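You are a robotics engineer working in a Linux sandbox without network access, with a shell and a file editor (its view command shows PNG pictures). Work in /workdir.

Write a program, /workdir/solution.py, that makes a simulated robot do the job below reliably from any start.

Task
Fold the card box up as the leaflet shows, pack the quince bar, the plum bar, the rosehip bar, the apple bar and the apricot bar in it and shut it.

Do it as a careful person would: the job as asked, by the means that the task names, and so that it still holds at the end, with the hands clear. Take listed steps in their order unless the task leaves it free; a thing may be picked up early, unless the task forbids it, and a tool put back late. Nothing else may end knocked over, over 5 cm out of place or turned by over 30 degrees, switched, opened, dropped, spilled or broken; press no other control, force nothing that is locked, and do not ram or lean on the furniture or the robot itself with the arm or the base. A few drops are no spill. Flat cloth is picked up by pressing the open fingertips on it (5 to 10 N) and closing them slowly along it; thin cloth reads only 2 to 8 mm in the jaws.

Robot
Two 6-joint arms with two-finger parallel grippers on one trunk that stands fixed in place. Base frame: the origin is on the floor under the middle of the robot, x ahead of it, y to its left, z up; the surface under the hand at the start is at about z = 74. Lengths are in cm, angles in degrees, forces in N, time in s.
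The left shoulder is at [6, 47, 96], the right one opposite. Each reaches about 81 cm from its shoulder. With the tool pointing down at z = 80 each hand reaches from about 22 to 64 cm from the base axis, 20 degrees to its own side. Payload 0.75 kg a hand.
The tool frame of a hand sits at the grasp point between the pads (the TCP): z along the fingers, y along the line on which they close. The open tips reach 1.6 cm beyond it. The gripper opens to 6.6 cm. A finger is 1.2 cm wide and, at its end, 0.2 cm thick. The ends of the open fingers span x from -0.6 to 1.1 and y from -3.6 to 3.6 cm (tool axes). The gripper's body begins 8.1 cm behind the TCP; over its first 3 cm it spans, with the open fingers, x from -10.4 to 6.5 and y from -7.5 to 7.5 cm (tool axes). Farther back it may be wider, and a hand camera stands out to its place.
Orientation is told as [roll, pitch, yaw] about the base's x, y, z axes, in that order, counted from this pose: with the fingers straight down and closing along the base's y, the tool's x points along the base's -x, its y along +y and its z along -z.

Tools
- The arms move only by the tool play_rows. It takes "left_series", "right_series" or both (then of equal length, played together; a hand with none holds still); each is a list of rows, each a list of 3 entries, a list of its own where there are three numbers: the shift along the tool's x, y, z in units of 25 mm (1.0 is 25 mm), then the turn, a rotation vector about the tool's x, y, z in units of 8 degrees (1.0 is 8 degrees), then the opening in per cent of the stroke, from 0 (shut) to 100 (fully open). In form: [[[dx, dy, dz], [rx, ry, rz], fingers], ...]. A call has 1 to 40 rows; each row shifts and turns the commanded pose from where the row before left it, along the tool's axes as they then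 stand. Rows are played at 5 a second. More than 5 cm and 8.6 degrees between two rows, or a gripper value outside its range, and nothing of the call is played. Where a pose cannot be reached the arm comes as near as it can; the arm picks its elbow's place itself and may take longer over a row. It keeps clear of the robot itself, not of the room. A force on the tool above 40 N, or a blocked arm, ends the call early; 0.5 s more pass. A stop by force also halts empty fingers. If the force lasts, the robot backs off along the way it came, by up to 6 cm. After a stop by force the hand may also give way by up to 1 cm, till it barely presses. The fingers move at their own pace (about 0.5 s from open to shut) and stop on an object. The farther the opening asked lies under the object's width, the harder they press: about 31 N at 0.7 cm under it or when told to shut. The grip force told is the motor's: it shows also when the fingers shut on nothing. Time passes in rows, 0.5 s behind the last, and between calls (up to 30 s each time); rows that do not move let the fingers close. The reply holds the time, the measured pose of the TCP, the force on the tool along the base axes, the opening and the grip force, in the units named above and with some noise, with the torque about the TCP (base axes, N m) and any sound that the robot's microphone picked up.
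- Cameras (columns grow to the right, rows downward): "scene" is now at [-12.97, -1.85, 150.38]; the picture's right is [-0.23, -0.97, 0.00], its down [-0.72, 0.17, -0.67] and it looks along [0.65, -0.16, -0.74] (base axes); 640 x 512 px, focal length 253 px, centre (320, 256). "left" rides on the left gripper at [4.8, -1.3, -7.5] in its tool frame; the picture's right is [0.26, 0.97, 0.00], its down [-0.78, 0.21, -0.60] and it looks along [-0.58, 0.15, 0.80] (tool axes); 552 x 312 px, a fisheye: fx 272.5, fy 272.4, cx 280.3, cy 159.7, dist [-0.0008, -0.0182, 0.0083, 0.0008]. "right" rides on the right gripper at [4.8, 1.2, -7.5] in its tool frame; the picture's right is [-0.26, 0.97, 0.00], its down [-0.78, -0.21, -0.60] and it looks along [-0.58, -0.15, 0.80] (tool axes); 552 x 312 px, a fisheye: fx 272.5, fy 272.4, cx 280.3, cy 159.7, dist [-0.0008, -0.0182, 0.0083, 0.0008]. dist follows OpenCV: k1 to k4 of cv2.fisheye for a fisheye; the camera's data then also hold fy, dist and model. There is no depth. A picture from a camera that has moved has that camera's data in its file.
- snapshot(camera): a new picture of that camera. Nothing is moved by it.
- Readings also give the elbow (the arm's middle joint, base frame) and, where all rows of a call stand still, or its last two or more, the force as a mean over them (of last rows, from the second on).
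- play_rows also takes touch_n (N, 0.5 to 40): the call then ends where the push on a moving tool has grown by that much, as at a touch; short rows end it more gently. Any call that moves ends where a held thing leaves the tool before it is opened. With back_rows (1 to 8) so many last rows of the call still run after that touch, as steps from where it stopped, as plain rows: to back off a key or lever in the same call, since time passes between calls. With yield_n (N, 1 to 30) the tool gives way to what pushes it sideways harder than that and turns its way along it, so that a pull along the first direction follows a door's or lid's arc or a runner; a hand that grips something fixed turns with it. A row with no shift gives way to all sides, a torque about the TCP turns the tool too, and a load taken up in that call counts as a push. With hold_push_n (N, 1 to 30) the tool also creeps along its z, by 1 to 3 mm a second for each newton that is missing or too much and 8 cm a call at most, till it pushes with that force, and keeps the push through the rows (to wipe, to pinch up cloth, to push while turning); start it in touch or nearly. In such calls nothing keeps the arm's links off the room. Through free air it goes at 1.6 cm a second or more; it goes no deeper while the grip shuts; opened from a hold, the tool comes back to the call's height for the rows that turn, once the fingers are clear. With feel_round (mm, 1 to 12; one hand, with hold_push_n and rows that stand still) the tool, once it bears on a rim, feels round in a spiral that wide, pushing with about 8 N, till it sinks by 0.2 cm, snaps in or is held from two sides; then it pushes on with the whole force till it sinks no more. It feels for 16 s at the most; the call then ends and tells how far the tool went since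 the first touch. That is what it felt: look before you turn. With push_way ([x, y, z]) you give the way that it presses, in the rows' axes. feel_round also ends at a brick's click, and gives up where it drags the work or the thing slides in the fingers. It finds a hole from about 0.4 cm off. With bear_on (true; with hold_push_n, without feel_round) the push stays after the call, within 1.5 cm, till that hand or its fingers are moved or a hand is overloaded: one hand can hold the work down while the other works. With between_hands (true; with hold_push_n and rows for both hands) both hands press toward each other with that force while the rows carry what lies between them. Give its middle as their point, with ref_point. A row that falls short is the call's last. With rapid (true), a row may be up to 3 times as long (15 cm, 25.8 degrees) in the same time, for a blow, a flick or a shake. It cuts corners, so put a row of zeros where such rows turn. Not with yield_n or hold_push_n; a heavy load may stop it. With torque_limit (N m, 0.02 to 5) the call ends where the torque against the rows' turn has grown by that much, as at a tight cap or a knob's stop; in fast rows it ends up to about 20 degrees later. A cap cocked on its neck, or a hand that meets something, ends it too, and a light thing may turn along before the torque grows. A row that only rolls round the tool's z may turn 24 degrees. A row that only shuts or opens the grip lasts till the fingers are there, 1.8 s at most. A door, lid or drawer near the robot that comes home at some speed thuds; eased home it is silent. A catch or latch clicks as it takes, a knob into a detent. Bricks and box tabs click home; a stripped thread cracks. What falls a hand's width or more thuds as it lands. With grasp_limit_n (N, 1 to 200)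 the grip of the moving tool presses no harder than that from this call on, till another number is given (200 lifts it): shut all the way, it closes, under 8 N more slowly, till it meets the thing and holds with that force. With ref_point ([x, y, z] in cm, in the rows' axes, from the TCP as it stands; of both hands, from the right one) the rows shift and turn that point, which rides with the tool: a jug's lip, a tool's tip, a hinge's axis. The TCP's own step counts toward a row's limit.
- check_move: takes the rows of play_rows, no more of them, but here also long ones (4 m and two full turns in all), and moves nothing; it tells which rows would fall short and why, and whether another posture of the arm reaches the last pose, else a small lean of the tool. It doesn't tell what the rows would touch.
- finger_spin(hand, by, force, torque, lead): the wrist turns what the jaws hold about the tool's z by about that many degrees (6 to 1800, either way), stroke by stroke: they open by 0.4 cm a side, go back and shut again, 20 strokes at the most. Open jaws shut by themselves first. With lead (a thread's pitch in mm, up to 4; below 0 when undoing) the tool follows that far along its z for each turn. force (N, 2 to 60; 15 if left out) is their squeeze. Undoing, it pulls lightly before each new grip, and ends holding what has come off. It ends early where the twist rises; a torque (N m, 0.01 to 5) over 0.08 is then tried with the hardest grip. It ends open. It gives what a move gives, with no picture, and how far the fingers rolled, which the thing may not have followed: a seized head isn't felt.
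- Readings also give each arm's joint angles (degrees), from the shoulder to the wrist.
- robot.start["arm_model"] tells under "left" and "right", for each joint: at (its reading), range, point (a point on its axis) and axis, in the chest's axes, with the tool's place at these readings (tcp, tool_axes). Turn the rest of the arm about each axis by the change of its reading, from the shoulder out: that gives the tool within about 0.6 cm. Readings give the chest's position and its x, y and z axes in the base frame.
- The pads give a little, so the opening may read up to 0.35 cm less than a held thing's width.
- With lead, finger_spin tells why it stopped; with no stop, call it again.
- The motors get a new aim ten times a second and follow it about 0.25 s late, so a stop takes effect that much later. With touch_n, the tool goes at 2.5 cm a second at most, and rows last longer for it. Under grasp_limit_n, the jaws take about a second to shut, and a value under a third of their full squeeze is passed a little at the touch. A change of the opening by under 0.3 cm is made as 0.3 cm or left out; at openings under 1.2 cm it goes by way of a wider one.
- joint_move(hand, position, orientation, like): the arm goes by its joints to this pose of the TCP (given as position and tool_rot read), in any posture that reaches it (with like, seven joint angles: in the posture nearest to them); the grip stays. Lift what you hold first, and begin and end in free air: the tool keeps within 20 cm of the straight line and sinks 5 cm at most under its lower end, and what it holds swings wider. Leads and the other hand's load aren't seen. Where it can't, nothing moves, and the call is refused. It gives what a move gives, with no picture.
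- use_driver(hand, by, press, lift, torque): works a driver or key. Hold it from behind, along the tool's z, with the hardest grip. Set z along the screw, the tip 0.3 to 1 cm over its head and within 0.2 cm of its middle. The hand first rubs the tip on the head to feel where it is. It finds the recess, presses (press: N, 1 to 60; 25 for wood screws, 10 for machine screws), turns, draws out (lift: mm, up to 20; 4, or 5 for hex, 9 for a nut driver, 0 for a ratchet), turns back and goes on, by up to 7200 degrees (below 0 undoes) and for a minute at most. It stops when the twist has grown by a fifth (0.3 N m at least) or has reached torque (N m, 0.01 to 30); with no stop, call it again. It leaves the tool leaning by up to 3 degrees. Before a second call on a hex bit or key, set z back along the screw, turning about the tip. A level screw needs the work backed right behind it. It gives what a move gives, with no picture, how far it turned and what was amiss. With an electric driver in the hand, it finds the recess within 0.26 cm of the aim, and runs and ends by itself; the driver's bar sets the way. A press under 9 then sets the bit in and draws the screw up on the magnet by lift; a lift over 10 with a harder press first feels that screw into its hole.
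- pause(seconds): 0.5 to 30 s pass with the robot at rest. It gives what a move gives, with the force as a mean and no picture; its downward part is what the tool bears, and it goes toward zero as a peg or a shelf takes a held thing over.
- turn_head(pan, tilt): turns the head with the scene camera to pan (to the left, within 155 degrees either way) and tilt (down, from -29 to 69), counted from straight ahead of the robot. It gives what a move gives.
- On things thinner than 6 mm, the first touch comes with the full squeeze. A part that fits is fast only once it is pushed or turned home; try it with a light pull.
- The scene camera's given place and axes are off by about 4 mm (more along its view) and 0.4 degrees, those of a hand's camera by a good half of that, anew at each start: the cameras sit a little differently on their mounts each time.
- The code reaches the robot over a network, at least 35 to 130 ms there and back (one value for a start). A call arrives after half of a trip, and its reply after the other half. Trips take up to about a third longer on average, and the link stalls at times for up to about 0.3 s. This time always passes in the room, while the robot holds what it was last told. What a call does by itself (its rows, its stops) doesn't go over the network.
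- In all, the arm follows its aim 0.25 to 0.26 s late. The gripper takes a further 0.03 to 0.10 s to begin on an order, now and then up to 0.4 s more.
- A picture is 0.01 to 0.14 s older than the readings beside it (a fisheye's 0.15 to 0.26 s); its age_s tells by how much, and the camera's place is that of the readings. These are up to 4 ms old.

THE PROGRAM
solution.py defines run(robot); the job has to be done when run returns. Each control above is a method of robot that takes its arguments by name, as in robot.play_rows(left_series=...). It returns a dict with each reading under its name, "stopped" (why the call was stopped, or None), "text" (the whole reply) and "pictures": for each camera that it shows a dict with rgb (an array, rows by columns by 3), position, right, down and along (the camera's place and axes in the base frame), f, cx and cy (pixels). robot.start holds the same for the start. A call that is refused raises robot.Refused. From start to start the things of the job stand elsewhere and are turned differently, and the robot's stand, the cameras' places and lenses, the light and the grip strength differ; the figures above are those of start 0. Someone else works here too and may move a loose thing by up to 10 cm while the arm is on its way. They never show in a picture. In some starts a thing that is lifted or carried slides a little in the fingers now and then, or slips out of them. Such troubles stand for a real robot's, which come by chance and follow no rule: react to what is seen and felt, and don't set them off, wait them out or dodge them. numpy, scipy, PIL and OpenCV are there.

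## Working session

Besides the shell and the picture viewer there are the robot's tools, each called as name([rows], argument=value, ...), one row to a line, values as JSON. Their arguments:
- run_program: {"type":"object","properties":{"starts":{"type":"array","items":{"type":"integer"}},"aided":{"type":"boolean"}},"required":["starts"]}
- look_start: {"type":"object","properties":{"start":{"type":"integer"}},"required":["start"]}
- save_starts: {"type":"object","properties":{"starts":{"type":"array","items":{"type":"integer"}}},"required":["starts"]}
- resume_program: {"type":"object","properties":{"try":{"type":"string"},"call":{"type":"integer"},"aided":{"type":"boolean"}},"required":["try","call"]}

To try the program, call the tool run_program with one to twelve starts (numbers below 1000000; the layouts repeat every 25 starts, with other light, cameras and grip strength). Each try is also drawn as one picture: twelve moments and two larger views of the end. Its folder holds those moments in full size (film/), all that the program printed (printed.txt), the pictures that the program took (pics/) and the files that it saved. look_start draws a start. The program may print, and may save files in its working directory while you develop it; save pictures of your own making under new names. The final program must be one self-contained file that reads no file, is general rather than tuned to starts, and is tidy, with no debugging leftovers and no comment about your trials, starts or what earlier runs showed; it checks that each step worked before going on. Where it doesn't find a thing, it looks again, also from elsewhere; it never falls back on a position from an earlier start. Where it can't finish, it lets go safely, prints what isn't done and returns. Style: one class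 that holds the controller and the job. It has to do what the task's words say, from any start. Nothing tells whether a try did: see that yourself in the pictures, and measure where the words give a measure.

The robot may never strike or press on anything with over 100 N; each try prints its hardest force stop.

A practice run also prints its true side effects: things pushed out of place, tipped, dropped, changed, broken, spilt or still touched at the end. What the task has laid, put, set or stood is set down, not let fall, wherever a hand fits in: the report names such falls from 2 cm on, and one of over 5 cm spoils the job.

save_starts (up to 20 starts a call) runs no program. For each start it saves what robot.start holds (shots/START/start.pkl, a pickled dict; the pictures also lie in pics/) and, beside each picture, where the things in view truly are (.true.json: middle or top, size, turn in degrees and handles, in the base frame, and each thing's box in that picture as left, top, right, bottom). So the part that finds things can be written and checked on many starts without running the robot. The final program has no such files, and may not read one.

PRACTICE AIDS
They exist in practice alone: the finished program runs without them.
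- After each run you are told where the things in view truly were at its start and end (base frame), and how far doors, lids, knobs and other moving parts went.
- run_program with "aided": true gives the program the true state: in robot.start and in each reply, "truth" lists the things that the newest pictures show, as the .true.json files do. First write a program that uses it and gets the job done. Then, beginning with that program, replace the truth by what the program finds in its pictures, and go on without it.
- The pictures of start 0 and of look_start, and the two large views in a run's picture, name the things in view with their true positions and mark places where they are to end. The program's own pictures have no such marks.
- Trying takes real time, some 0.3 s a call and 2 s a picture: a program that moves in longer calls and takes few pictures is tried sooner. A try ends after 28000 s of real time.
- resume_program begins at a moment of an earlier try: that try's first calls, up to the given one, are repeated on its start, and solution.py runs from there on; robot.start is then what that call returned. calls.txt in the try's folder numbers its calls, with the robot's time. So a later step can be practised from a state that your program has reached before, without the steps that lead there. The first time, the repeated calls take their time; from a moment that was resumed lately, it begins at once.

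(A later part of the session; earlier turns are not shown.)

run_program(starts=[0,6,9,22], aided=true)

```text
start 0: the program ran to its end; ended at 956 s after 474 calls; force stops 0; side effects: none; picture: runs/065_start0/film.png
truly, at the start (base frame, cm): card box middle [47.4, -21.2, 74.1], turned 168.0 degrees; quince bar middle [35.8, 7.6, 74.9], turned 151.0 degrees; card box inside top [47.4, -21.4, 74.3], turned 168.0 degrees; plum bar middle [47.7, 9.8, 74.9], turned -104.0 degrees; rosehip bar middle [33.4, 19.8, 74.9], turned -144.0 degrees; apple bar middle [51.9, 27.9, 74.9], turned -105.0 degrees; apricot bar middle [38.4, 29.1, 74.9], turned 132.0 degrees; card box right front ear middle [38.9, -7.3, 74.1], turned to 0.0 degrees (shut 90.0, open 0.0); card box right side middle [36.4, -18.9, 74.1], turned to 0.0 degrees (shut 90.0, open 0.0); card box front wall middle [49.8, -9.7, 74.1], turned to -0.0 degrees (shut 90.0, open 0.0); card box wall top middle [50.3, -7.4, 74.1], turned to 0.0 degrees (shut 90.0, open 0.0); card box inner wall middle [50.7, -5.1, 74.1], turned to 0.0 degrees (shut 90.0, open 0.0); card box right back ear middle [34.1, -30.4, 74.1], turned to 0.0 degrees (shut 90.0, open 0.0); card box back wall middle [45.0, -32.7, 74.1], turned to -0.0 degrees (shut 90.0, open 0.0); card box left front ear middle [60.8, -11.9, 74.1], turned to 0.0 degrees (shut 90.0, open 0.0); card box left side middle [58.4, -23.5, 74.1], turned to 0.0 degrees (shut 90.0, open 0.0)
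truly, at the end (base frame, cm): card box middle [36.8, -6.7, 74.1], turned 172.0 degrees; quince bar middle [36.7, -7.0, 75.2], turned -7.0 degrees; card box inside top [36.8, -6.9, 74.3], turned 172.0 degrees; rosehip bar middle [31.3, -11.7, 75.2], turned -9.0 degrees; apricot bar middle [41.5, -3.8, 75.2], turned 173.0 degrees; card box back wall middle [35.5, -16.3, 76.2], turned to 90.5 degrees (shut 90.0, open 0.0); card box left back ear middle [42.3, -16.9, 76.2], turned to 89.8 degrees (shut 90.0, open 0.0); card box right back ear middle [28.8, -15.0, 76.2], turned to 89.8 degrees (shut 90.0, open 0.0); card box lid middle [36.8, -7.2, 77.9], turned to 91.8 degrees (shut 90.0, open 0.0); card box wall top middle [38.1, 2.6, 78.3], turned to 79.9 degrees (shut 90.0, open 0.0); card box front wall middle [38.2, 2.9, 76.2], turned to 89.4 degrees (shut 90.0, open 0.0); card box right lid wing middle [28.1, -5.7, 76.3], turned to 87.3 degrees (shut 90.0, open 0.0); card box left side middle [45.9, -8.0, 76.2], turned to 89.3 degrees (shut 90.0, open 0.0); card box inner wall middle [38.1, 2.2, 76.4], turned to 99.0 degrees (shut 90.0, open 0.0); card box right side middle [27.8, -5.4, 76.2], turned to 89.3 degrees (shut 90.0, open 0.0); card box lid flap middle [38.0, 1.5, 75.9], turned to 102.2 degrees (shut 90.0, open 0.0)
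truly, parts that move: card box right front ear turns from 90 (shut) to 0 (open) degrees: 0 at the start, -27.5 to 152.6 on the way, 89.5 at the end; card box right side turns from 90 (shut) to 0 (open) degrees: 0 at the start, 0 to 147.7 on the way, 89.3 at the end; card box front wall turns from 90 (shut) to 0 (open) degrees: -0 at the start, -18.1 to 90.9 on the way, 89.4 at the end; card box wall top turns from 90 (shut) to 0 (open) degrees: 0 at the start, 0 to 97.8 on the way, 79.9 at the end; card box inner wall turns from 90 (shut) to 0 (open) degrees: 0 at the start, 0 to 111.3 on the way, 99 at the end; card box right back ear turns from 90 (shut) to 0 (open) degrees: 0 at the start, -27.8 to 151.7 on the way, 89.8 at the end; card box back wall turns from 90 (shut) to 0 (open) degrees: -0 at the start, -2.1 to 90.6 on the way, 90.5 at the end; card box left front ear turns from 90 (shut) to 0 (open) degrees: 0 at the start, -17.4 to 151.2 on the way, 89.5 at the end
338 Trouble with the step 'fold the far wing': the far wing did not stay folded.
The box is folded, packed and shut.
end 474 R=88 L=89 RF=90 LF=90 RB=90 LB=90 F=89 T=80 I=99 B=90 Lid=92 RW=87 LW=87 Fl=102 | R80/80 L76/75 LF88/87 LB88/88 RF88/89 RB88/88 RW67/67 Fl80/79 Fl103/102 LW48/51 LW49/51 LW65/66 worst sight [0.17 0.33 0.4 ] 1107s

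start 6: the program ran to its end; ended at 998 s after 519 calls; force stops 2, the hardest at 40 N; side effects: none; picture: runs/065_start6/film.png
truly, at the start (base frame, cm): card box middle [45.7, -14.3, 74.1], turned 165.0 degrees; quince bar middle [50.3, 14.4, 74.9], turned 70.0 degrees; card box inside top [45.6, -14.4, 74.3], turned 165.0 degrees; plum bar middle [60.4, 19.0, 74.9], turned 74.0 degrees; rosehip bar middle [29.9, 17.6, 74.9], turned 21.0 degrees; apple bar middle [42.2, 38.0, 74.9], turned 73.0 degrees; apricot bar middle [38.0, 12.3, 74.9], turned -17.0 degrees; card box right side middle [34.8, -11.4, 74.1], turned to 0.0 degrees (shut 90.0, open 0.0); card box right front ear middle [37.9, 0.1, 74.1], turned to 0.0 degrees (shut 90.0, open 0.0); card box front wall middle [48.7, -2.9, 74.1], turned to -0.0 degrees (shut 90.0, open 0.0); card box wall top middle [49.3, -0.6, 74.1], turned to 0.0 degrees (shut 90.0, open 0.0); card box right back ear middle [31.9, -22.7, 74.1], turned to 0.0 degrees (shut 90.0, open 0.0); card box inner wall middle [49.9, 1.6, 74.1], turned to 0.0 degrees (shut 90.0, open 0.0); card box back wall middle [42.7, -25.6, 74.1], turned to -0.0 degrees (shut 90.0, open 0.0); card box left side middle [56.5, -17.2, 74.1], turned to 0.0 degrees (shut 90.0, open 0.0); card box left front ear middle [59.6, -5.7, 74.1], turned to 0.0 degrees (shut 90.0, open 0.0)
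truly, at the end (base frame, cm): card box middle [36.4, -0.5, 74.1], turned 174.0 degrees; card box inside top [36.4, -0.7, 74.3], turned 174.0 degrees; apricot bar middle [32.0, 4.0, 75.2], turned -8.0 degrees; card box wall top middle [37.4, 8.8, 78.3], turned to 80.5 degrees (shut 90.0, open 0.0); card box inner wall middle [37.4, 8.4, 76.3], turned to 98.3 degrees (shut 90.0, open 0.0); card box back wall middle [35.4, -10.1, 76.2], turned to 90.4 degrees (shut 90.0, open 0.0); card box right side middle [27.3, 0.5, 76.2], turned to 89.2 degrees (shut 90.0, open 0.0); card box right lid wing middle [27.7, 0.2, 76.3], turned to 87.3 degrees (shut 90.0, open 0.0); card box lid middle [36.4, -1.0, 77.9], turned to 91.8 degrees (shut 90.0, open 0.0)
truly, parts that move: card box right side turns from 90 (shut) to 0 (open) degrees: 0 at the start, 0 to 146.3 on the way, 89.2 at the end; card box right front ear turns from 90 (shut) to 0 (open) degrees: 0 at the start, -23.9 to 152.4 on the way, 89.5 at the end; card box front wall turns from 90 (shut) to 0 (open) degrees: -0 at the start, -14.3 to 91 on the way, 89.4 at the end; card box wall top turns from 90 (shut) to 0 (open) degrees: 0 at the start, 0 to 96.5 on the way, 80.5 at the end; card box right back ear turns from 90 (shut) to 0 (open) degrees: 0 at the start, -24.3 to 152.4 on the way, 89.8 at the end; card box inner wall turns from 90 (shut) to 0 (open) degrees: 0 at the start, 0 to 109.7 on the way, 98.3 at the end; card box back wall turns from 90 (shut) to 0 (open) degrees: -0 at the start, -1.9 to 90.7 on the way, 90.4 at the end; card box left side turns from 90 (shut) to 0 (open) degrees: 0 at the start, 0 to 142 on the way, 89.2 at the end
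170 Trouble with the step 'fold the far side': the far side did not stay folded.
358 Trouble with the step 'crease the flap': stopped in row 4 (right hand): the force on the tool passed its limit at 40 N (the readings are from after the stop); the commanded pose is now the measured one.
378 Trouble with the step 'crease the flap': stopped in row 3 (right hand): the force on the tool passed its limit at 40 N (the readings are from after the stop); the commanded pose is now the measured one.
The box is folded, packed and shut.
end 519 R=89 L=89 RF=90 LF=90 RB=90 LB=90 F=89 T=80 I=98 B=90 Lid=92 RW=87 LW=87 Fl=100 | R79/78 L41/37 L42/37 L76/76 LF88/86 LB88/88 RF88/88 RB88/88 RW68/68 Fl82/80 Fl80/80 Fl99/99 LW66/67 worst sight [0.66 0.37 0.5 ] 1213s

start 9: the program ran to its end; ended at 494 s after 262 calls; force stops 3, the hardest at 45 N; side effects: none; picture: runs/065_start9/film.png
truly, at the start (base frame, cm): card box middle [46.3, -28.9, 74.1], turned 152.0 degrees; quince bar middle [47.1, -3.0, 74.9], turned -102.0 degrees; card box inside top [46.3, -29.1, 74.3], turned 152.0 degrees; plum bar middle [38.8, -6.6, 74.9], turned -37.0 degrees; rosehip bar middle [64.0, -7.9, 74.9], turned 79.0 degrees; apple bar middle [32.6, 15.4, 74.9], turned 150.0 degrees; apricot bar middle [62.0, 9.0, 74.9], turned 106.0 degrees; card box right side middle [36.5, -23.6, 74.1], turned to 0.0 degrees (shut 90.0, open 0.0); card box front wall middle [51.9, -18.6, 74.1], turned to -0.0 degrees (shut 90.0, open 0.0); card box right front ear middle [42.2, -13.1, 74.1], turned to 0.0 degrees (shut 90.0, open 0.0); card box wall top middle [53.1, -16.5, 74.1], turned to 0.0 degrees (shut 90.0, open 0.0); iron ring weight middle [37.0, 68.2, 75.3], turned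 -90.0 degrees; card box back wall middle [40.8, -39.2, 74.1], turned to -0.0 degrees (shut 90.0, open 0.0); card box inner wall middle [54.2, -14.5, 74.1], turned to 0.0 degrees (shut 90.0, open 0.0); card box right back ear middle [31.0, -33.9, 74.1], turned to 0.0 degrees (shut 90.0, open 0.0); card box left side middle [56.2, -34.3, 74.1], turned to 0.0 degrees (shut 90.0, open 0.0)
truly, at the end (base frame, cm): card box middle [37.5, -22.3, 74.2], turned 164.0 degrees; quince bar middle [49.7, 19.0, 74.9], turned 179.0 degrees; card box inside top [37.5, -22.4, 74.3], turned 164.0 degrees; plum bar middle [32.3, 25.8, 74.9], turned -91.0 degrees; rosehip bar middle [38.5, 18.5, 74.9], turned 179.0 degrees; apple bar middle [39.7, 26.3, 74.9], turned -4.0 degrees; apricot bar middle [31.1, 18.1, 74.9], turned 0.0 degrees; card box lid middle [31.4, -44.3, 74.1], turned to 0.0 degrees (shut 90.0, open 0.0); card box back wall middle [34.4, -33.6, 74.1], turned to -0.0 degrees (shut 90.0, open 0.0); card box right lid wing middle [21.4, -41.8, 74.2], turned to 0.0 degrees (shut 90.0, open 0.0); card box left lid wing middle [41.2, -47.4, 74.2], turned to 0.0 degrees (shut 90.0, open 0.0); card box lid flap middle [28.5, -54.7, 74.2], turned to 0.0 degrees (shut 90.0, open 0.0); card box right back ear middle [23.6, -30.5, 74.2], turned to 0.1 degrees (shut 90.0, open 0.0); card box left back ear middle [45.2, -36.5, 74.2], turned to 0.1 degrees (shut 90.0, open 0.0); card box right side middle [26.7, -19.2, 74.2], turned to 0.0 degrees (shut 90.0, open 0.0); card box left side middle [48.3, -25.3, 74.2], turned to 0.0 degrees (shut 90.0, open 0.0)
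truly, parts that move: card box right side turns from 90 (shut) to 0 (open) degrees: 0 at the start, 0 to 0 on the way, 0 at the end; card box front wall turns from 90 (shut) to 0 (open) degrees: -0 at the start, -0 to 0.4 on the way, 0.3 at the end; card box right front ear turns from 90 (shut) to 0 (open) degrees: 0 at the start, 0 to 0 on the way, 0 at the end; card box wall top turns from 90 (shut) to 0 (open) degrees: 0 at the start, 0 to 0.4 on the way, 0.1 at the end; card box back wall turns from 90 (shut) to 0 (open) degrees: -0 at the start, -0 to -0 on the way, -0 at the end; card box inner wall turns from 90 (shut) to 0 (open) degrees: 0 at the start, 0 to 0.3 on the way, 0.1 at the end; card box right back ear turns from 90 (shut) to 0 (open) degrees: 0 at the start, 0 to 0.1 on the way, 0.1 at the end; card box left side turns from 90 (shut) to 0 (open) degrees: 0 at the start, 0 to 0 on the way, 0 at the end
153 Trouble with the step 'clear the work area': a bar slipped from the fingers.
191 Trouble with the step 'fold the near side': the left hand did not get hold of the blank.
208 Trouble with the step 'fold the near side': stopped in row 20 (right hand): the force on the tool passed its limit at 44 N (the readings are from after the stop); the commanded pose is now the measured one.
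229 Trouble with the step 'fold the near side': stopped in row 8 (right hand): the force on the tool passed its limit at 45 N (the readings are from after the stop); the commanded pose is now the measured one.
253 Trouble with the step 'fold the near side': stopped in row 2 (right hand): the force on the tool passed its limit at 45 N (the readings are from after the stop); the commanded pose is now the measured one.
258 Not done: fold the near side, fold the far side, fold the far front ear, fold the far back ear, fold the near front ear, fold the near back ear, lock the front wall, fold the near wing, fold the flap, crease the flap, fold the far wing, raise the lid, pack the bars, shut the box.
end 262  | R1/0 R0/0 R4/0 worst sight [0.11 0.08 0.4 ] 432s

start 22: the program ran to its end; ended at 812 s after 423 calls; force stops 4, the hardest at 40 N; side effects: none; picture: runs/065_start22/film.png
truly, at the start (base frame, cm): card box middle [35.5, -32.3, 74.1], turned -167.0 degrees; quince bar middle [28.3, 12.5, 74.9], turned -140.0 degrees; card box inside top [35.5, -32.5, 74.3], turned -167.0 degrees; plum bar middle [50.6, -7.3, 74.9], turned -82.0 degrees; rosehip bar middle [38.3, -3.8, 74.9], turned -166.0 degrees; apple bar middle [38.0, 11.4, 74.9], turned 152.0 degrees; apricot bar middle [51.3, 9.3, 74.9], turned -53.0 degrees; card box front wall middle [32.8, -20.9, 74.1], turned to -0.0 degrees (shut 90.0, open 0.0); card box wall top middle [32.2, -18.6, 74.1], turned to 0.0 degrees (shut 90.0, open 0.0); card box inner wall middle [31.7, -16.3, 74.1], turned to 0.0 degrees (shut 90.0, open 0.0); card box left front ear middle [43.7, -18.2, 74.1], turned to 0.0 degrees (shut 90.0, open 0.0); card box left side middle [46.4, -29.8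, 74.1], turned to 0.0 degrees (shut 90.0, open 0.0); card box right front ear middle [21.9, -23.3, 74.1], turned to 0.0 degrees (shut 90.0, open 0.0); card box right side middle [24.5, -34.9, 74.1], turned to 0.0 degrees (shut 90.0, open 0.0); card box back wall middle [38.1, -43.7, 74.1], turned to -0.0 degrees (shut 90.0, open 0.0); card box left back ear middle [49.0, -41.1, 74.1], turned to 0.0 degrees (shut 90.0, open 0.0)
truly, at the end (base frame, cm): card box middle [35.7, -3.6, 74.2], turned -169.0 degrees; quince bar middle [34.1, 18.0, 74.9], turned -89.0 degrees; card box inside top [35.7, -3.7, 74.3], turned -169.0 degrees; plum bar middle [48.4, 25.5, 74.9], turned 180.0 degrees; rosehip bar middle [29.6, 24.4, 74.9], turned -179.0 degrees; apple bar middle [43.5, 17.8, 74.9], turned 0.0 degrees; apricot bar middle [51.1, 18.2, 74.9], turned -90.0 degrees; card box lid flap middle [41.8, -35.3, 75.8], turned to 80.8 degrees (shut 90.0, open 0.0); card box right lid wing middle [30.9, -28.1, 75.6], turned to 67.7 degrees (shut 90.0, open 0.0); card box lid middle [40.0, -26.1, 74.1], turned to 0.0 degrees (shut 90.0, open 0.0); card box left lid wing middle [50.2, -24.4, 74.2], turned to 1.4 degrees (shut 90.0, open 0.0); card box right back ear middle [30.7, -14.1, 76.2], turned to 88.8 degrees (shut 90.0, open 0.0); card box back wall middle [37.9, -15.1, 74.2], turned to -0.0 degrees (shut 90.0, open 0.0); iron ring weight middle [27.0, 68.2, 75.3], turned -90.0 degrees; card box wall top middle [33.9, 5.6, 78.3], turned to 80.0 degrees (shut 90.0, open 0.0); card box left back ear middle [44.2, -11.6, 76.2], turned to 85.9 degrees (shut 90.0, open 0.0)
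truly, parts that move: card box front wall turns from 90 (shut) to 0 (open) degrees: -0 at the start, -16.3 to 91.1 on the way, 89.4 at the end; card box wall top turns from 90 (shut) to 0 (open) degrees: 0 at the start, 0 to 97.4 on the way, 80 at the end; card box inner wall turns from 90 (shut) to 0 (open) degrees: 0 at the start, 0 to 108.6 on the way, 98.9 at the end; card box left front ear turns from 90 (shut) to 0 (open) degrees: 0 at the start, -18.6 to 141.5 on the way, 89.5 at the end; card box left side turns from 90 (shut) to 0 (open) degrees: 0 at the start, 0 to 140.9 on the way, 88.5 at the end; card box right front ear turns from 90 (shut) to 0 (open) degrees: 0 at the start, -29.3 to 144.5 on the way, 89.5 at the end; card box right side turns from 90 (shut) to 0 (open) degrees: 0 at the start, 0 to 148.5 on the way, 88.6 at the end; card box back wall turns from 90 (shut) to 0 (open) degrees: -0 at the start, -1.6 to 9.2 on the way, -0 at the end
205 Trouble with the step 'fold the far front ear': the far front ear slipped from the fingers.
367 Trouble with the step 'crease the flap': stopped in row 4 (right hand): the force on the tool passed its limit at 40 N (the readings are from after the stop); the commanded pose is now the measured one.
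383 Trouble with the step 'crease the flap': stopped in row 2 (right hand): the force on the tool passed its limit at 40 N (the readings are from after the stop); the commanded pose is now the measured one.
398 Trouble with the step 'crease the flap': stopped in row 4 (right hand): the force on the tool passed its limit at 40 N (the readings are from after the stop); the commanded pose is now the measured one.
414 Trouble with the step 'crease the flap': stopped in row 2 (right hand): the force on the tool passed its limit at 40 N (the readings are from after the stop); the commanded pose is now the measured one.
Not done: crease the flap, fold the far wing, raise the lid, pack the bars, shut the box.
end 423 R=89 L=88 RF=90 LF=90 RB=89 LB=86 F=89 T=80 I=99 RW=68 Fl=81 | R80/80 L74/73 LF-10/-9 LF88/83 LB88/86 RF88/85 RB88/89 RW68/68 Fl82/81 Fl80/81 Fl81/81 Fl81/81 worst sight [0.46 0.27 0.41] 967s
```

```bash
cd /workdir; ls; wc -l src/*.py; cat dev/lg.sh; ls runs | tail -20
```

```text
dev
pics
runs
shots
solution.py
src
start0
  146 src/a_maths.py
  343 src/b_things.py
  311 src/c_arms.py
  123 src/d_bars.py
  447 src/e_fold.py
 1370 total
#!/bin/bash
# lg.sh RUN FROMSTEP [TOSTEP] [drop-regex of angles]
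f=$(ls -d /workdir/runs/$1*|head -1)/all.txt
awk -v a="== $2 " -v b="== ${3:-99} " 'index($0,a)==1{p=1} index($0,b)==1{p=0} p' $f | grep -v " snap " | sed -E -e 's/<<lambda>:[0-9]*//; s/box \[/[/; s/<[a-z_]*:[0-9]*//' -e "s/ (${4:-XX})=-?[0-9]+//g" -e 's/  */ /g; s/\[ /[/g' | cut -c1-190
050_start13
051_start13
052_start13
053_start13
054_start13
055_start13
056_start13
057_start13
058_start17
058_start6
059_start13
060_start13
061_start13
062_start13
063_start13
064_start13
065_start0
065_start22
065_start6
065_start9
```

```bash
cd /workdir; cat src/c_arms.py
```

```text
# ---------------------------------------------------------------------- the job

REST = {"left": np.array([30.0, 38, 98]), "right": np.array([32.0, -42, 98])}
# tool poses (x, y, z, roll, pitch, yaw) from which a hand looks at the flat blank to learn its errors
VIEWPOINTS = {
    "left": [(27, 13, 90, -20, -30, -50), (32, 12, 89, -30, 5, -80), (41, 14, 87, -55, -35, -30),
             (36, 12, 94, -5, -35, -140), (34, -2, 93, 55, 0, -95), (39, -9, 86, -10, 50, 140),
             (38, -7, 89, -25, 45, 45)],
    "right": [(30, -38, 93, 20, 0, -5), (43, -41, 85, 30, -30, 65), (44, -25, 94, 60, 20, -130),
              (30, -11, 94, 40, 30, -130), (32, -19, 89, -45, 25, 20), (36, -9, 93, -30, 15, -90),
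              (44, -42, 96, -45, 35, -140)],
}
CREASES = [name for name, plate in BOX.items() if norm(plate.axis)]
HANDLE_BENDS = {"front wall": 18, "wall top": 11, "inner wall": 12}
SPRING_BACK = 0.585  # the part of a fold that card keeps
TRIES = 4
PARK_LINE = 17.0
PACK_TILT = 25
HOVER = np.array([1.0, 0, -6.5])  # where, in its own axes, a hand stands back from a bar to look at it
SLOTS = np.array([(0, -0.9), (-4.8, -5.5), (4.8, -5.5), (-4.8, 3.7), (4.8, 3.7)])


class BoxJob:
    """Drives both arms and does the job. A check that fails raises RuntimeError; run() then tries again."""

    def __init__(self, robot):
        self.robot = robot
        self.reply = robot.start
        self.arms = {hand: self.make_arm(hand) for hand in HANDS}
        self.scene_errors = np.zeros(6)
        self.box = thing(BOX, (40, -18, TABLE), np.eye(3))
        self.handle = None
        self.bars = {}
        self.carried = set()
        self.packed = {}
        self.clicks = 0
        self.retrying = False

    def check(self, good, trouble):
        if not good:
            raise RuntimeError(trouble)

    # ------------------------------------------------------------------ arms

    def make_arm(self, hand):
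        start = self.robot.start
        model, chest, picture = start["arm_model"][hand], np.array(start["chest position"]), start["pictures"][hand]
        arm = SimpleNamespace(
            q0=np.array(model["at"])[JOINTS], points=np.array(model["point"])[JOINTS] + chest,
            axes=unit(np.array(model["axis"])[JOINTS]), limits=np.array(model["range"])[JOINTS],
            p0=np.array(model["tcp"]) + chest, R0=Rotation.from_matrix(np.array(model["tool_axes"]).T).as_matrix(),
            errors=np.zeros(18), way=np.zeros(6), grip=100.0, load=np.zeros(3), adrift=False)
        arm.shoulder, arm.q, arm.sent = arm.points[1], arm.q0.copy(), (arm.p0, arm.R0)
        arm.mount = arm.R0.T @ (picture["position"] - arm.p0), arm.R0.T @ camera_axes(picture)
        return arm

    def read_joints(self, hand):
        rough = np.array(self.reply[hand + "_joint angles"])[JOINTS]
        R = Rotation.from_euler("xyz", self.reply[hand + "_tool_rot"], degrees=True).as_matrix() @ TOOL_DOWN
        fine = inverse(self.arms[hand], np.array(self.reply[hand + "_position"]), R, rough)
        return fine if fine is not None and np.abs(fine - rough).max() < 0.5 else rough

    def pose(self, hand):
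        """Where the tool is."""
        return true_pose(self.arms[hand], self.read_joints(hand))

    def aim(self, hand):
        """Where the tool was last asked to be."""
        return true_pose(self.arms[hand], self.arms[hand].q)

    def resting(self, hand):
        return norm(self.aim(hand)[0] - REST[hand]) < 1

    def width(self, hand):
        return self.reply[hand + "_gripper_width"]

    def reaches(self, hand, p, R, most=56.5):
        q = posture(self.arms[hand], p, R) if 26 < stretch(self.arms[hand], p, R) < most else None
        return q is not None and q[4] > 15 and abs(q[5]) < 160

    def trace(self, hand, stops, step, swing):
        """Joints, grip and load row by row along straight lines through stops of (p, R[, grip[, load]])."""
        arm = self.arms[hand]
        (p0, R0), grip0, load0, q, rows = self.aim(hand), arm.grip, arm.load, arm.q, []
        for p, R, *more in stops:
            grip, load = more[0] if more else grip0, more[1] if len(more) > 1 else np.zeros(3)
            spin = turn_of(R0.T @ R)
            count = int(max(norm(p - p0) / step, norm(spin) / swing) - 1e-3) + 1
            for t in np.arange(1, count + 1) / count:
                q = joints_for(arm, p0 + (p - p0) * t, R0 @ turn(spin * t), q)
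                self.check(q is not None, f"the {hand} hand cannot reach {np.round(p, 1)}")
                rows.append((q, grip0 + (grip - grip0) * t, load0 + (load - load0) * t))
            p0, R0, grip0, load0 = p, R, grip, load
        return rows

    def encode(self, hand, rows):
        """Rows for play_rows; each leads by what joint friction and the wanted push hold back."""
        arm, series = self.arms[hand], []
        for q, grip, load in rows:
            arm.way = np.clip(arm.way + (q - arm.q) / 0.06, -1, 1)
            torque = np.degrees(forward(arm, q + arm.errors[:6])[2][:3].T @ load) / 100
            p, R, _ = forward(arm, q + arm.way * JOINT_DRAG - JOINT_SAG + torque / JOINT_STIFFNESS)
            shift, spin = arm.sent[1].T @ (p - arm.sent[0]), turn_of(arm.sent[1].T @ R)
            part = min(1, 4.9 / max(norm(shift), 1e-9), 8.5 / max(norm(spin), 1e-9))
            series.append([list(shift * part / 2.5), list(spin * part / 8), float(np.clip(grip, 0, 100))])
            arm.sent = arm.sent[0] + arm.sent[1] @ shift * part, arm.sent[1] @ turn(spin * part)
            arm.q, arm.grip, arm.load = q, grip, load
        return series

    def play(self, rows, **options):
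        """Play rows of joints for one hand or both. Card that slides off a finger is no reason to stop."""
        count, done = max(len(r) for r in rows.values()), 0
        rows = {hand: r + [r[-1]] * (count - len(r)) for hand, r in rows.items()}
        while done < count:
            series = {hand + "_series": self.encode(hand, r[done:done + 40]) for hand, r in rows.items()}
            self.reply = self.robot.play_rows(**series, **options)
            self.clicks += self.reply["text"].count("click")
            trouble = self.reply["stopped"] or "out of reach" in self.reply["text"] and "a hand fell short of its aim"
            if trouble:
                for hand, arm in self.arms.items():  # a stop resets the commands of both arms
                    rows.setdefault(hand, [(arm.q, arm.grip, arm.load)] * count)
                    arm.q, arm.way, arm.load = self.read_joints(hand), np.zeros(6), np.zeros(3)
                    arm.sent, arm.adrift = forward(arm, arm.q)[:2], True
                row = re.search(r"row (\d+).*left the tool", trouble)
                self.check(row, trouble)
                done += max(1, int(row.group(1)) - 1)
            else:
                done += 40

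    def move(self, step=2.0, swing=5.0, **stops):
        self.play({hand: self.trace(hand, hand_stops, step, swing) for hand, hand_stops in stops.items()})

    def grip(self, hand, opening, load=np.zeros(3), **options):
        self.play({hand: [(self.arms[hand].q, opening, load)]}, **options)

    def shift(self, hand, *steps):
        """Move a hand by these steps, one after the other, without turning it."""
        p, R = self.aim(hand)
        self.move(**{hand: [(p + by, R) for by in np.cumsum(steps, 0)]})

    def wait(self, seconds):
        self.reply = self.robot.pause(seconds=seconds)

    def fly(self, **goals):
        """Take hands through free air to (p, R[, grip]): the tip goes straight, the joints choose the turn."""
        rows = {}
        for hand, (p, R, *grip) in goals.items():
            arm, p0 = self.arms[hand], self.aim(hand)[0]
            goal = posture(arm, p, R)
            self.check(goal is not None, f"the {hand} hand cannot reach {np.round(p, 1)}")
            axes = [true_pose(arm, arm.q + (goal - arm.q) * t)[1] for t in np.linspace(0, 1, 9)]
            spin = sum(norm(turn_of(a.T @ b)) for a, b in zip(axes, axes[1:]))
            count, rows[hand] = int(max(norm(p - p0) / 3, spin / 6.5)) + 1, []
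            for t in np.arange(1, count + 1) / count:
                q = arm.q + (goal - arm.q) * t
                straight = joints_for(arm, p0 + (p - p0) * t, true_pose(arm, q)[1], q)
                near = straight is not None and np.abs(straight - q).max() < 30
                rows[hand].append((straight if near else q, grip[0] if grip else arm.grip, np.zeros(3)))
        self.play(rows)

    def rest(self, *hands):
        """Take hands out of the way; an arm whose command is no longer known exactly is given it anew."""
        self.fly(**{hand: (REST[hand], TOOL_DOWN, 100) for hand in hands})
        for hand in hands:
            arm = self.arms[hand]
            if arm.adrift:
                p, R = arm.sent
                angles = Rotation.from_matrix(R @ TOOL_DOWN).as_euler("xyz", degrees=True)
                self.reply = self.robot.joint_move(hand=hand, position=list(p), orientation=list(angles))
                arm.adrift = False

    def outward(self, hand, point):
        """Tool axes for touching a point from above; they lean the more the farther it is from the shoulder."""
        way = (point - self.arms[hand].shoulder) * (1, 1, 0)
        tilt = np.interp(norm(way), (30, 62), (0, 25))
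        return tool_axes(unit(way) * sin(tilt) - Z * cos(tilt), np.cross(Z, way))

    def press(self, hand, point, R, opening, force):
        p = point - R @ fingertip()
        self.fly(**{hand: (p + 8 * Z, R, opening)})
        self.move(1, **{hand: [(p + 0.5 * Z, R), (p, R), (p, R), (p, R, opening, -force * Z)]})

    # ------------------------------------------------------------------ eyes

    def look(self, camera="scene"):
        picture = self.robot.snapshot(camera=camera)["pictures"][camera]
        if camera == "scene":
            return make_view(picture, picture["position"] + self.scene_errors[:3],
                             turn(self.scene_errors[3:]) @ camera_axes(picture))
        arm = self.arms[camera]
        return make_view(picture, *camera_pose(arm, self.read_joints(camera), arm.errors))

    def look_from(self, hand, eye, target):
        """The view of a hand's camera from this place; the hand then rests again."""
        mount, ways = self.arms[hand].mount, []
        for spin in range(0, 360, 20):
            R = tool_axes(target - eye, turn(Z * spin) @ Y) @ turn(-12 * X) @ mount[1].T
            p = eye - R @ mount[0]
            if self.reaches(hand, p, R):
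                q = posture(self.arms[hand], p, R)
                ways.append((abs(q[3]) + abs(q[5]) + 2 * abs(q[4] - 70), p, R))
        self.check(ways, f"the {hand} hand's camera cannot get to {np.round(eye)}")
        self.fly(**{hand: (*min(ways, key=lambda way: way[0])[1:], 100)})
        self.wait(0.6)
        view = self.look(hand)
        self.rest(hand)
        return view

    def look_round(self):
        """Views of the table: the head's, and then those of hands that are at rest."""
        yield self.look()
        for hand, x, y in (("left", 40, 26), ("left", 42, 6), ("right", 40, -14)):
            if self.resting(hand):
                yield self.look_from(hand, np.array([x, y, 110.0]), np.array([x + 3, y - 3, TABLE]))

    def see_box(self, choices=()):
        """Find the box lying on the table, with the angles noted or one of these choices of angles; gives the view."""
        near = grid(np.arange(-2, 2.1, 0.8), np.arange(-2, 2.1, 0.8), 0, 0, 0, np.arange(-6, 7, 2))
        wide = grid(np.arange(-18, 19, 2.25), np.arange(-24, 25, 2.4), 0, 0, 0, np.arange(-56, 57, 7))
        bends = {name: 25 if any(name in angles for angles in choices) else 4 for name in CREASES}
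        for view in self.look_round():
            guess = self.box
            fits = [fit([view], best_move(view, start, start.origin, near, 0.8), (2, 2, 0, 0, 0, 5), bends)
                    for start in (guess, best_move(view, guess, guess.origin, wide, 1.6))]
            best = max(fits, key=lambda it: len(it.matched))
            if choices:
                guess = best_fold(view, thing(BOX, best.origin, best.axes, guess.angles), [{}, *choices])
                best = fit([view], guess, (2, 2, 0, 0, 0, 5), dict.fromkeys(CREASES, 4))
            if len(best.matched) > 0.3 * len(silhouette(best, view.position)[0]) and best.doubt[:2].max() < 0.25:
                self.box = thing(BOX, best.origin, best.axes, guess.angles)
                return view
        self.check(False, "the box is not to be seen")

    def see_tipped(self, expected):
        """The box as it hangs from the left hand, with the bends of its lid."""
        view = self.look()
        moves = grid(*[np.arange(-1.5, 1.6, 0.75)] * 2, 0, 0, 0, (-4, -2, 0, 2, 4))
        seen = fit([view], best_move(view, expected, expected.origin, moves, 0.8), (0.8, 0.8, 0.8, 3, 3, 3),
                   dict.fromkeys(CREASES, 2))
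        self.check(len(seen.matched) > 80, "the box does not hang as it should")
        return seen

    def see_fold(self, name):
        """How far a plate is folded, as the right hand's camera sees it from above."""
        plate = BOX[name]
        out = np.cross(Z, (BOX[plate.parent] if "ear" in name else plate).axis)
        self.see_box()
        view = self.look_from("right", at(self.box, plate.middle - 7 * out + 25 * Z), at(self.box, plate.middle - 2 * out))
        bends, reaches = dict.fromkeys(CREASES, 4), (10, 6, 4, 3, 2)
        seen = fit([view], self.box, (0.3, 0.3, 0, 0, 0, 0.5), {**bends, name: 25}, reaches)
        guess = best_fold(view, bent(seen, {name: self.box.angles.get(name, 0)}), [{}] + [{name: a} for a in range(0, 101, 5)])
        seen = fit([view], guess, (0.3, 0.3, 0, 0, 0, 0.5), bends, reaches)
        self.check(len(seen.matched) > 15, "the box is not where it was")
        self.box.angles[name] = seen.angles[name]
        return seen.angles[name]

    def see_lid(self):
        """How far the lid is swung over: 0 is flat and 180 is shut."""
        self.see_box([lid_angles(opened) for opened in range(0, 181, 6)])
        return self.box.angles["back wall"] + self.box.angles["lid"]

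    def see_bars(self):
        """Find the bars, on the table or in the box; gives the head's view."""
        self.bars, views = {}, []
        for view in self.look_round():
            views.append(view)
            for name in WRAPPERS:
                place = find_packed(view, name, self.box) if name in self.carried else None
                if place is not None:
                    self.packed[name] = place
                elif name not in self.packed and name not in self.bars:
                    bar = find_bar(view, name, self.box)
                    if bar is not None:
                        self.bars[name] = bar
            self.bars = {name: bar for name, bar in self.bars.items() if name not in self.packed}
            if len(self.bars) + len(self.packed) == len(WRAPPERS):
                return views[0]
        self.check(False, "a bar is not to be seen")

    def calibrate(self):
        """Learn the errors of the head's camera and of both arms from the flat blank."""
        self.reply = self.robot.turn_head(pan=-8, tilt=50)
        self.rest(*HANDS)
        self.scene_errors = np.zeros(6)
        view = self.see_box()
        blank, loose = self.box, (5, 5, 5, 15, 15, 15)
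        self.scene_errors, _ = camera_errors(lambda _, e: (view.position + e[:3], turn(e[3:]) @ view.axes),
                                             SCENE_ERRORS, blank, [sighting(view, fit([view], blank, loose))])
        for hand, arm in self.arms.items():
            arm.errors, sightings, misfits = np.zeros(18), [], []
            for *p, roll, pitch, yaw in VIEWPOINTS[hand]:
                R = Rotation.from_euler("xyz", (roll, pitch, yaw), degrees=True).as_matrix() @ TOOL_DOWN
                self.fly(**{hand: (np.array(p, float), R)})
                self.wait(0.6)
                view = self.look(hand)
                span = np.linspace(-1, 1, 15) * (11 if len(sightings) < 3 else 4)
                moves = grid(0, 0, 0, span, span, span[1::3])
                moves[:, 3:] = moves[:, 3:] @ view.axes.T
                seen = fit([view], best_move(view, blank, view.position, moves, 0.7), loose, reaches=(14, 10, 6, 4, 3, 2))
                if len(seen.matched) > 60:
                    sightings.append(sighting(view, seen, self.read_joints(hand)))
                    while sightings:
                        arm.errors, misfits = camera_errors(lambda q, e: camera_pose(arm, q, e), ARM_ERRORS, blank, sightings)
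                        if misfits.max() < 7:
                            break
                        del sightings[misfits.argmax()]
            self.rest(hand)
            self.check(len(sightings) >= 5, f"the {hand} hand's camera did not make out the blank")
        self.see_box()
        self.check(norm(self.box.origin - blank.origin) < 0.4, "the blank was moved while the hands looked at it")
```

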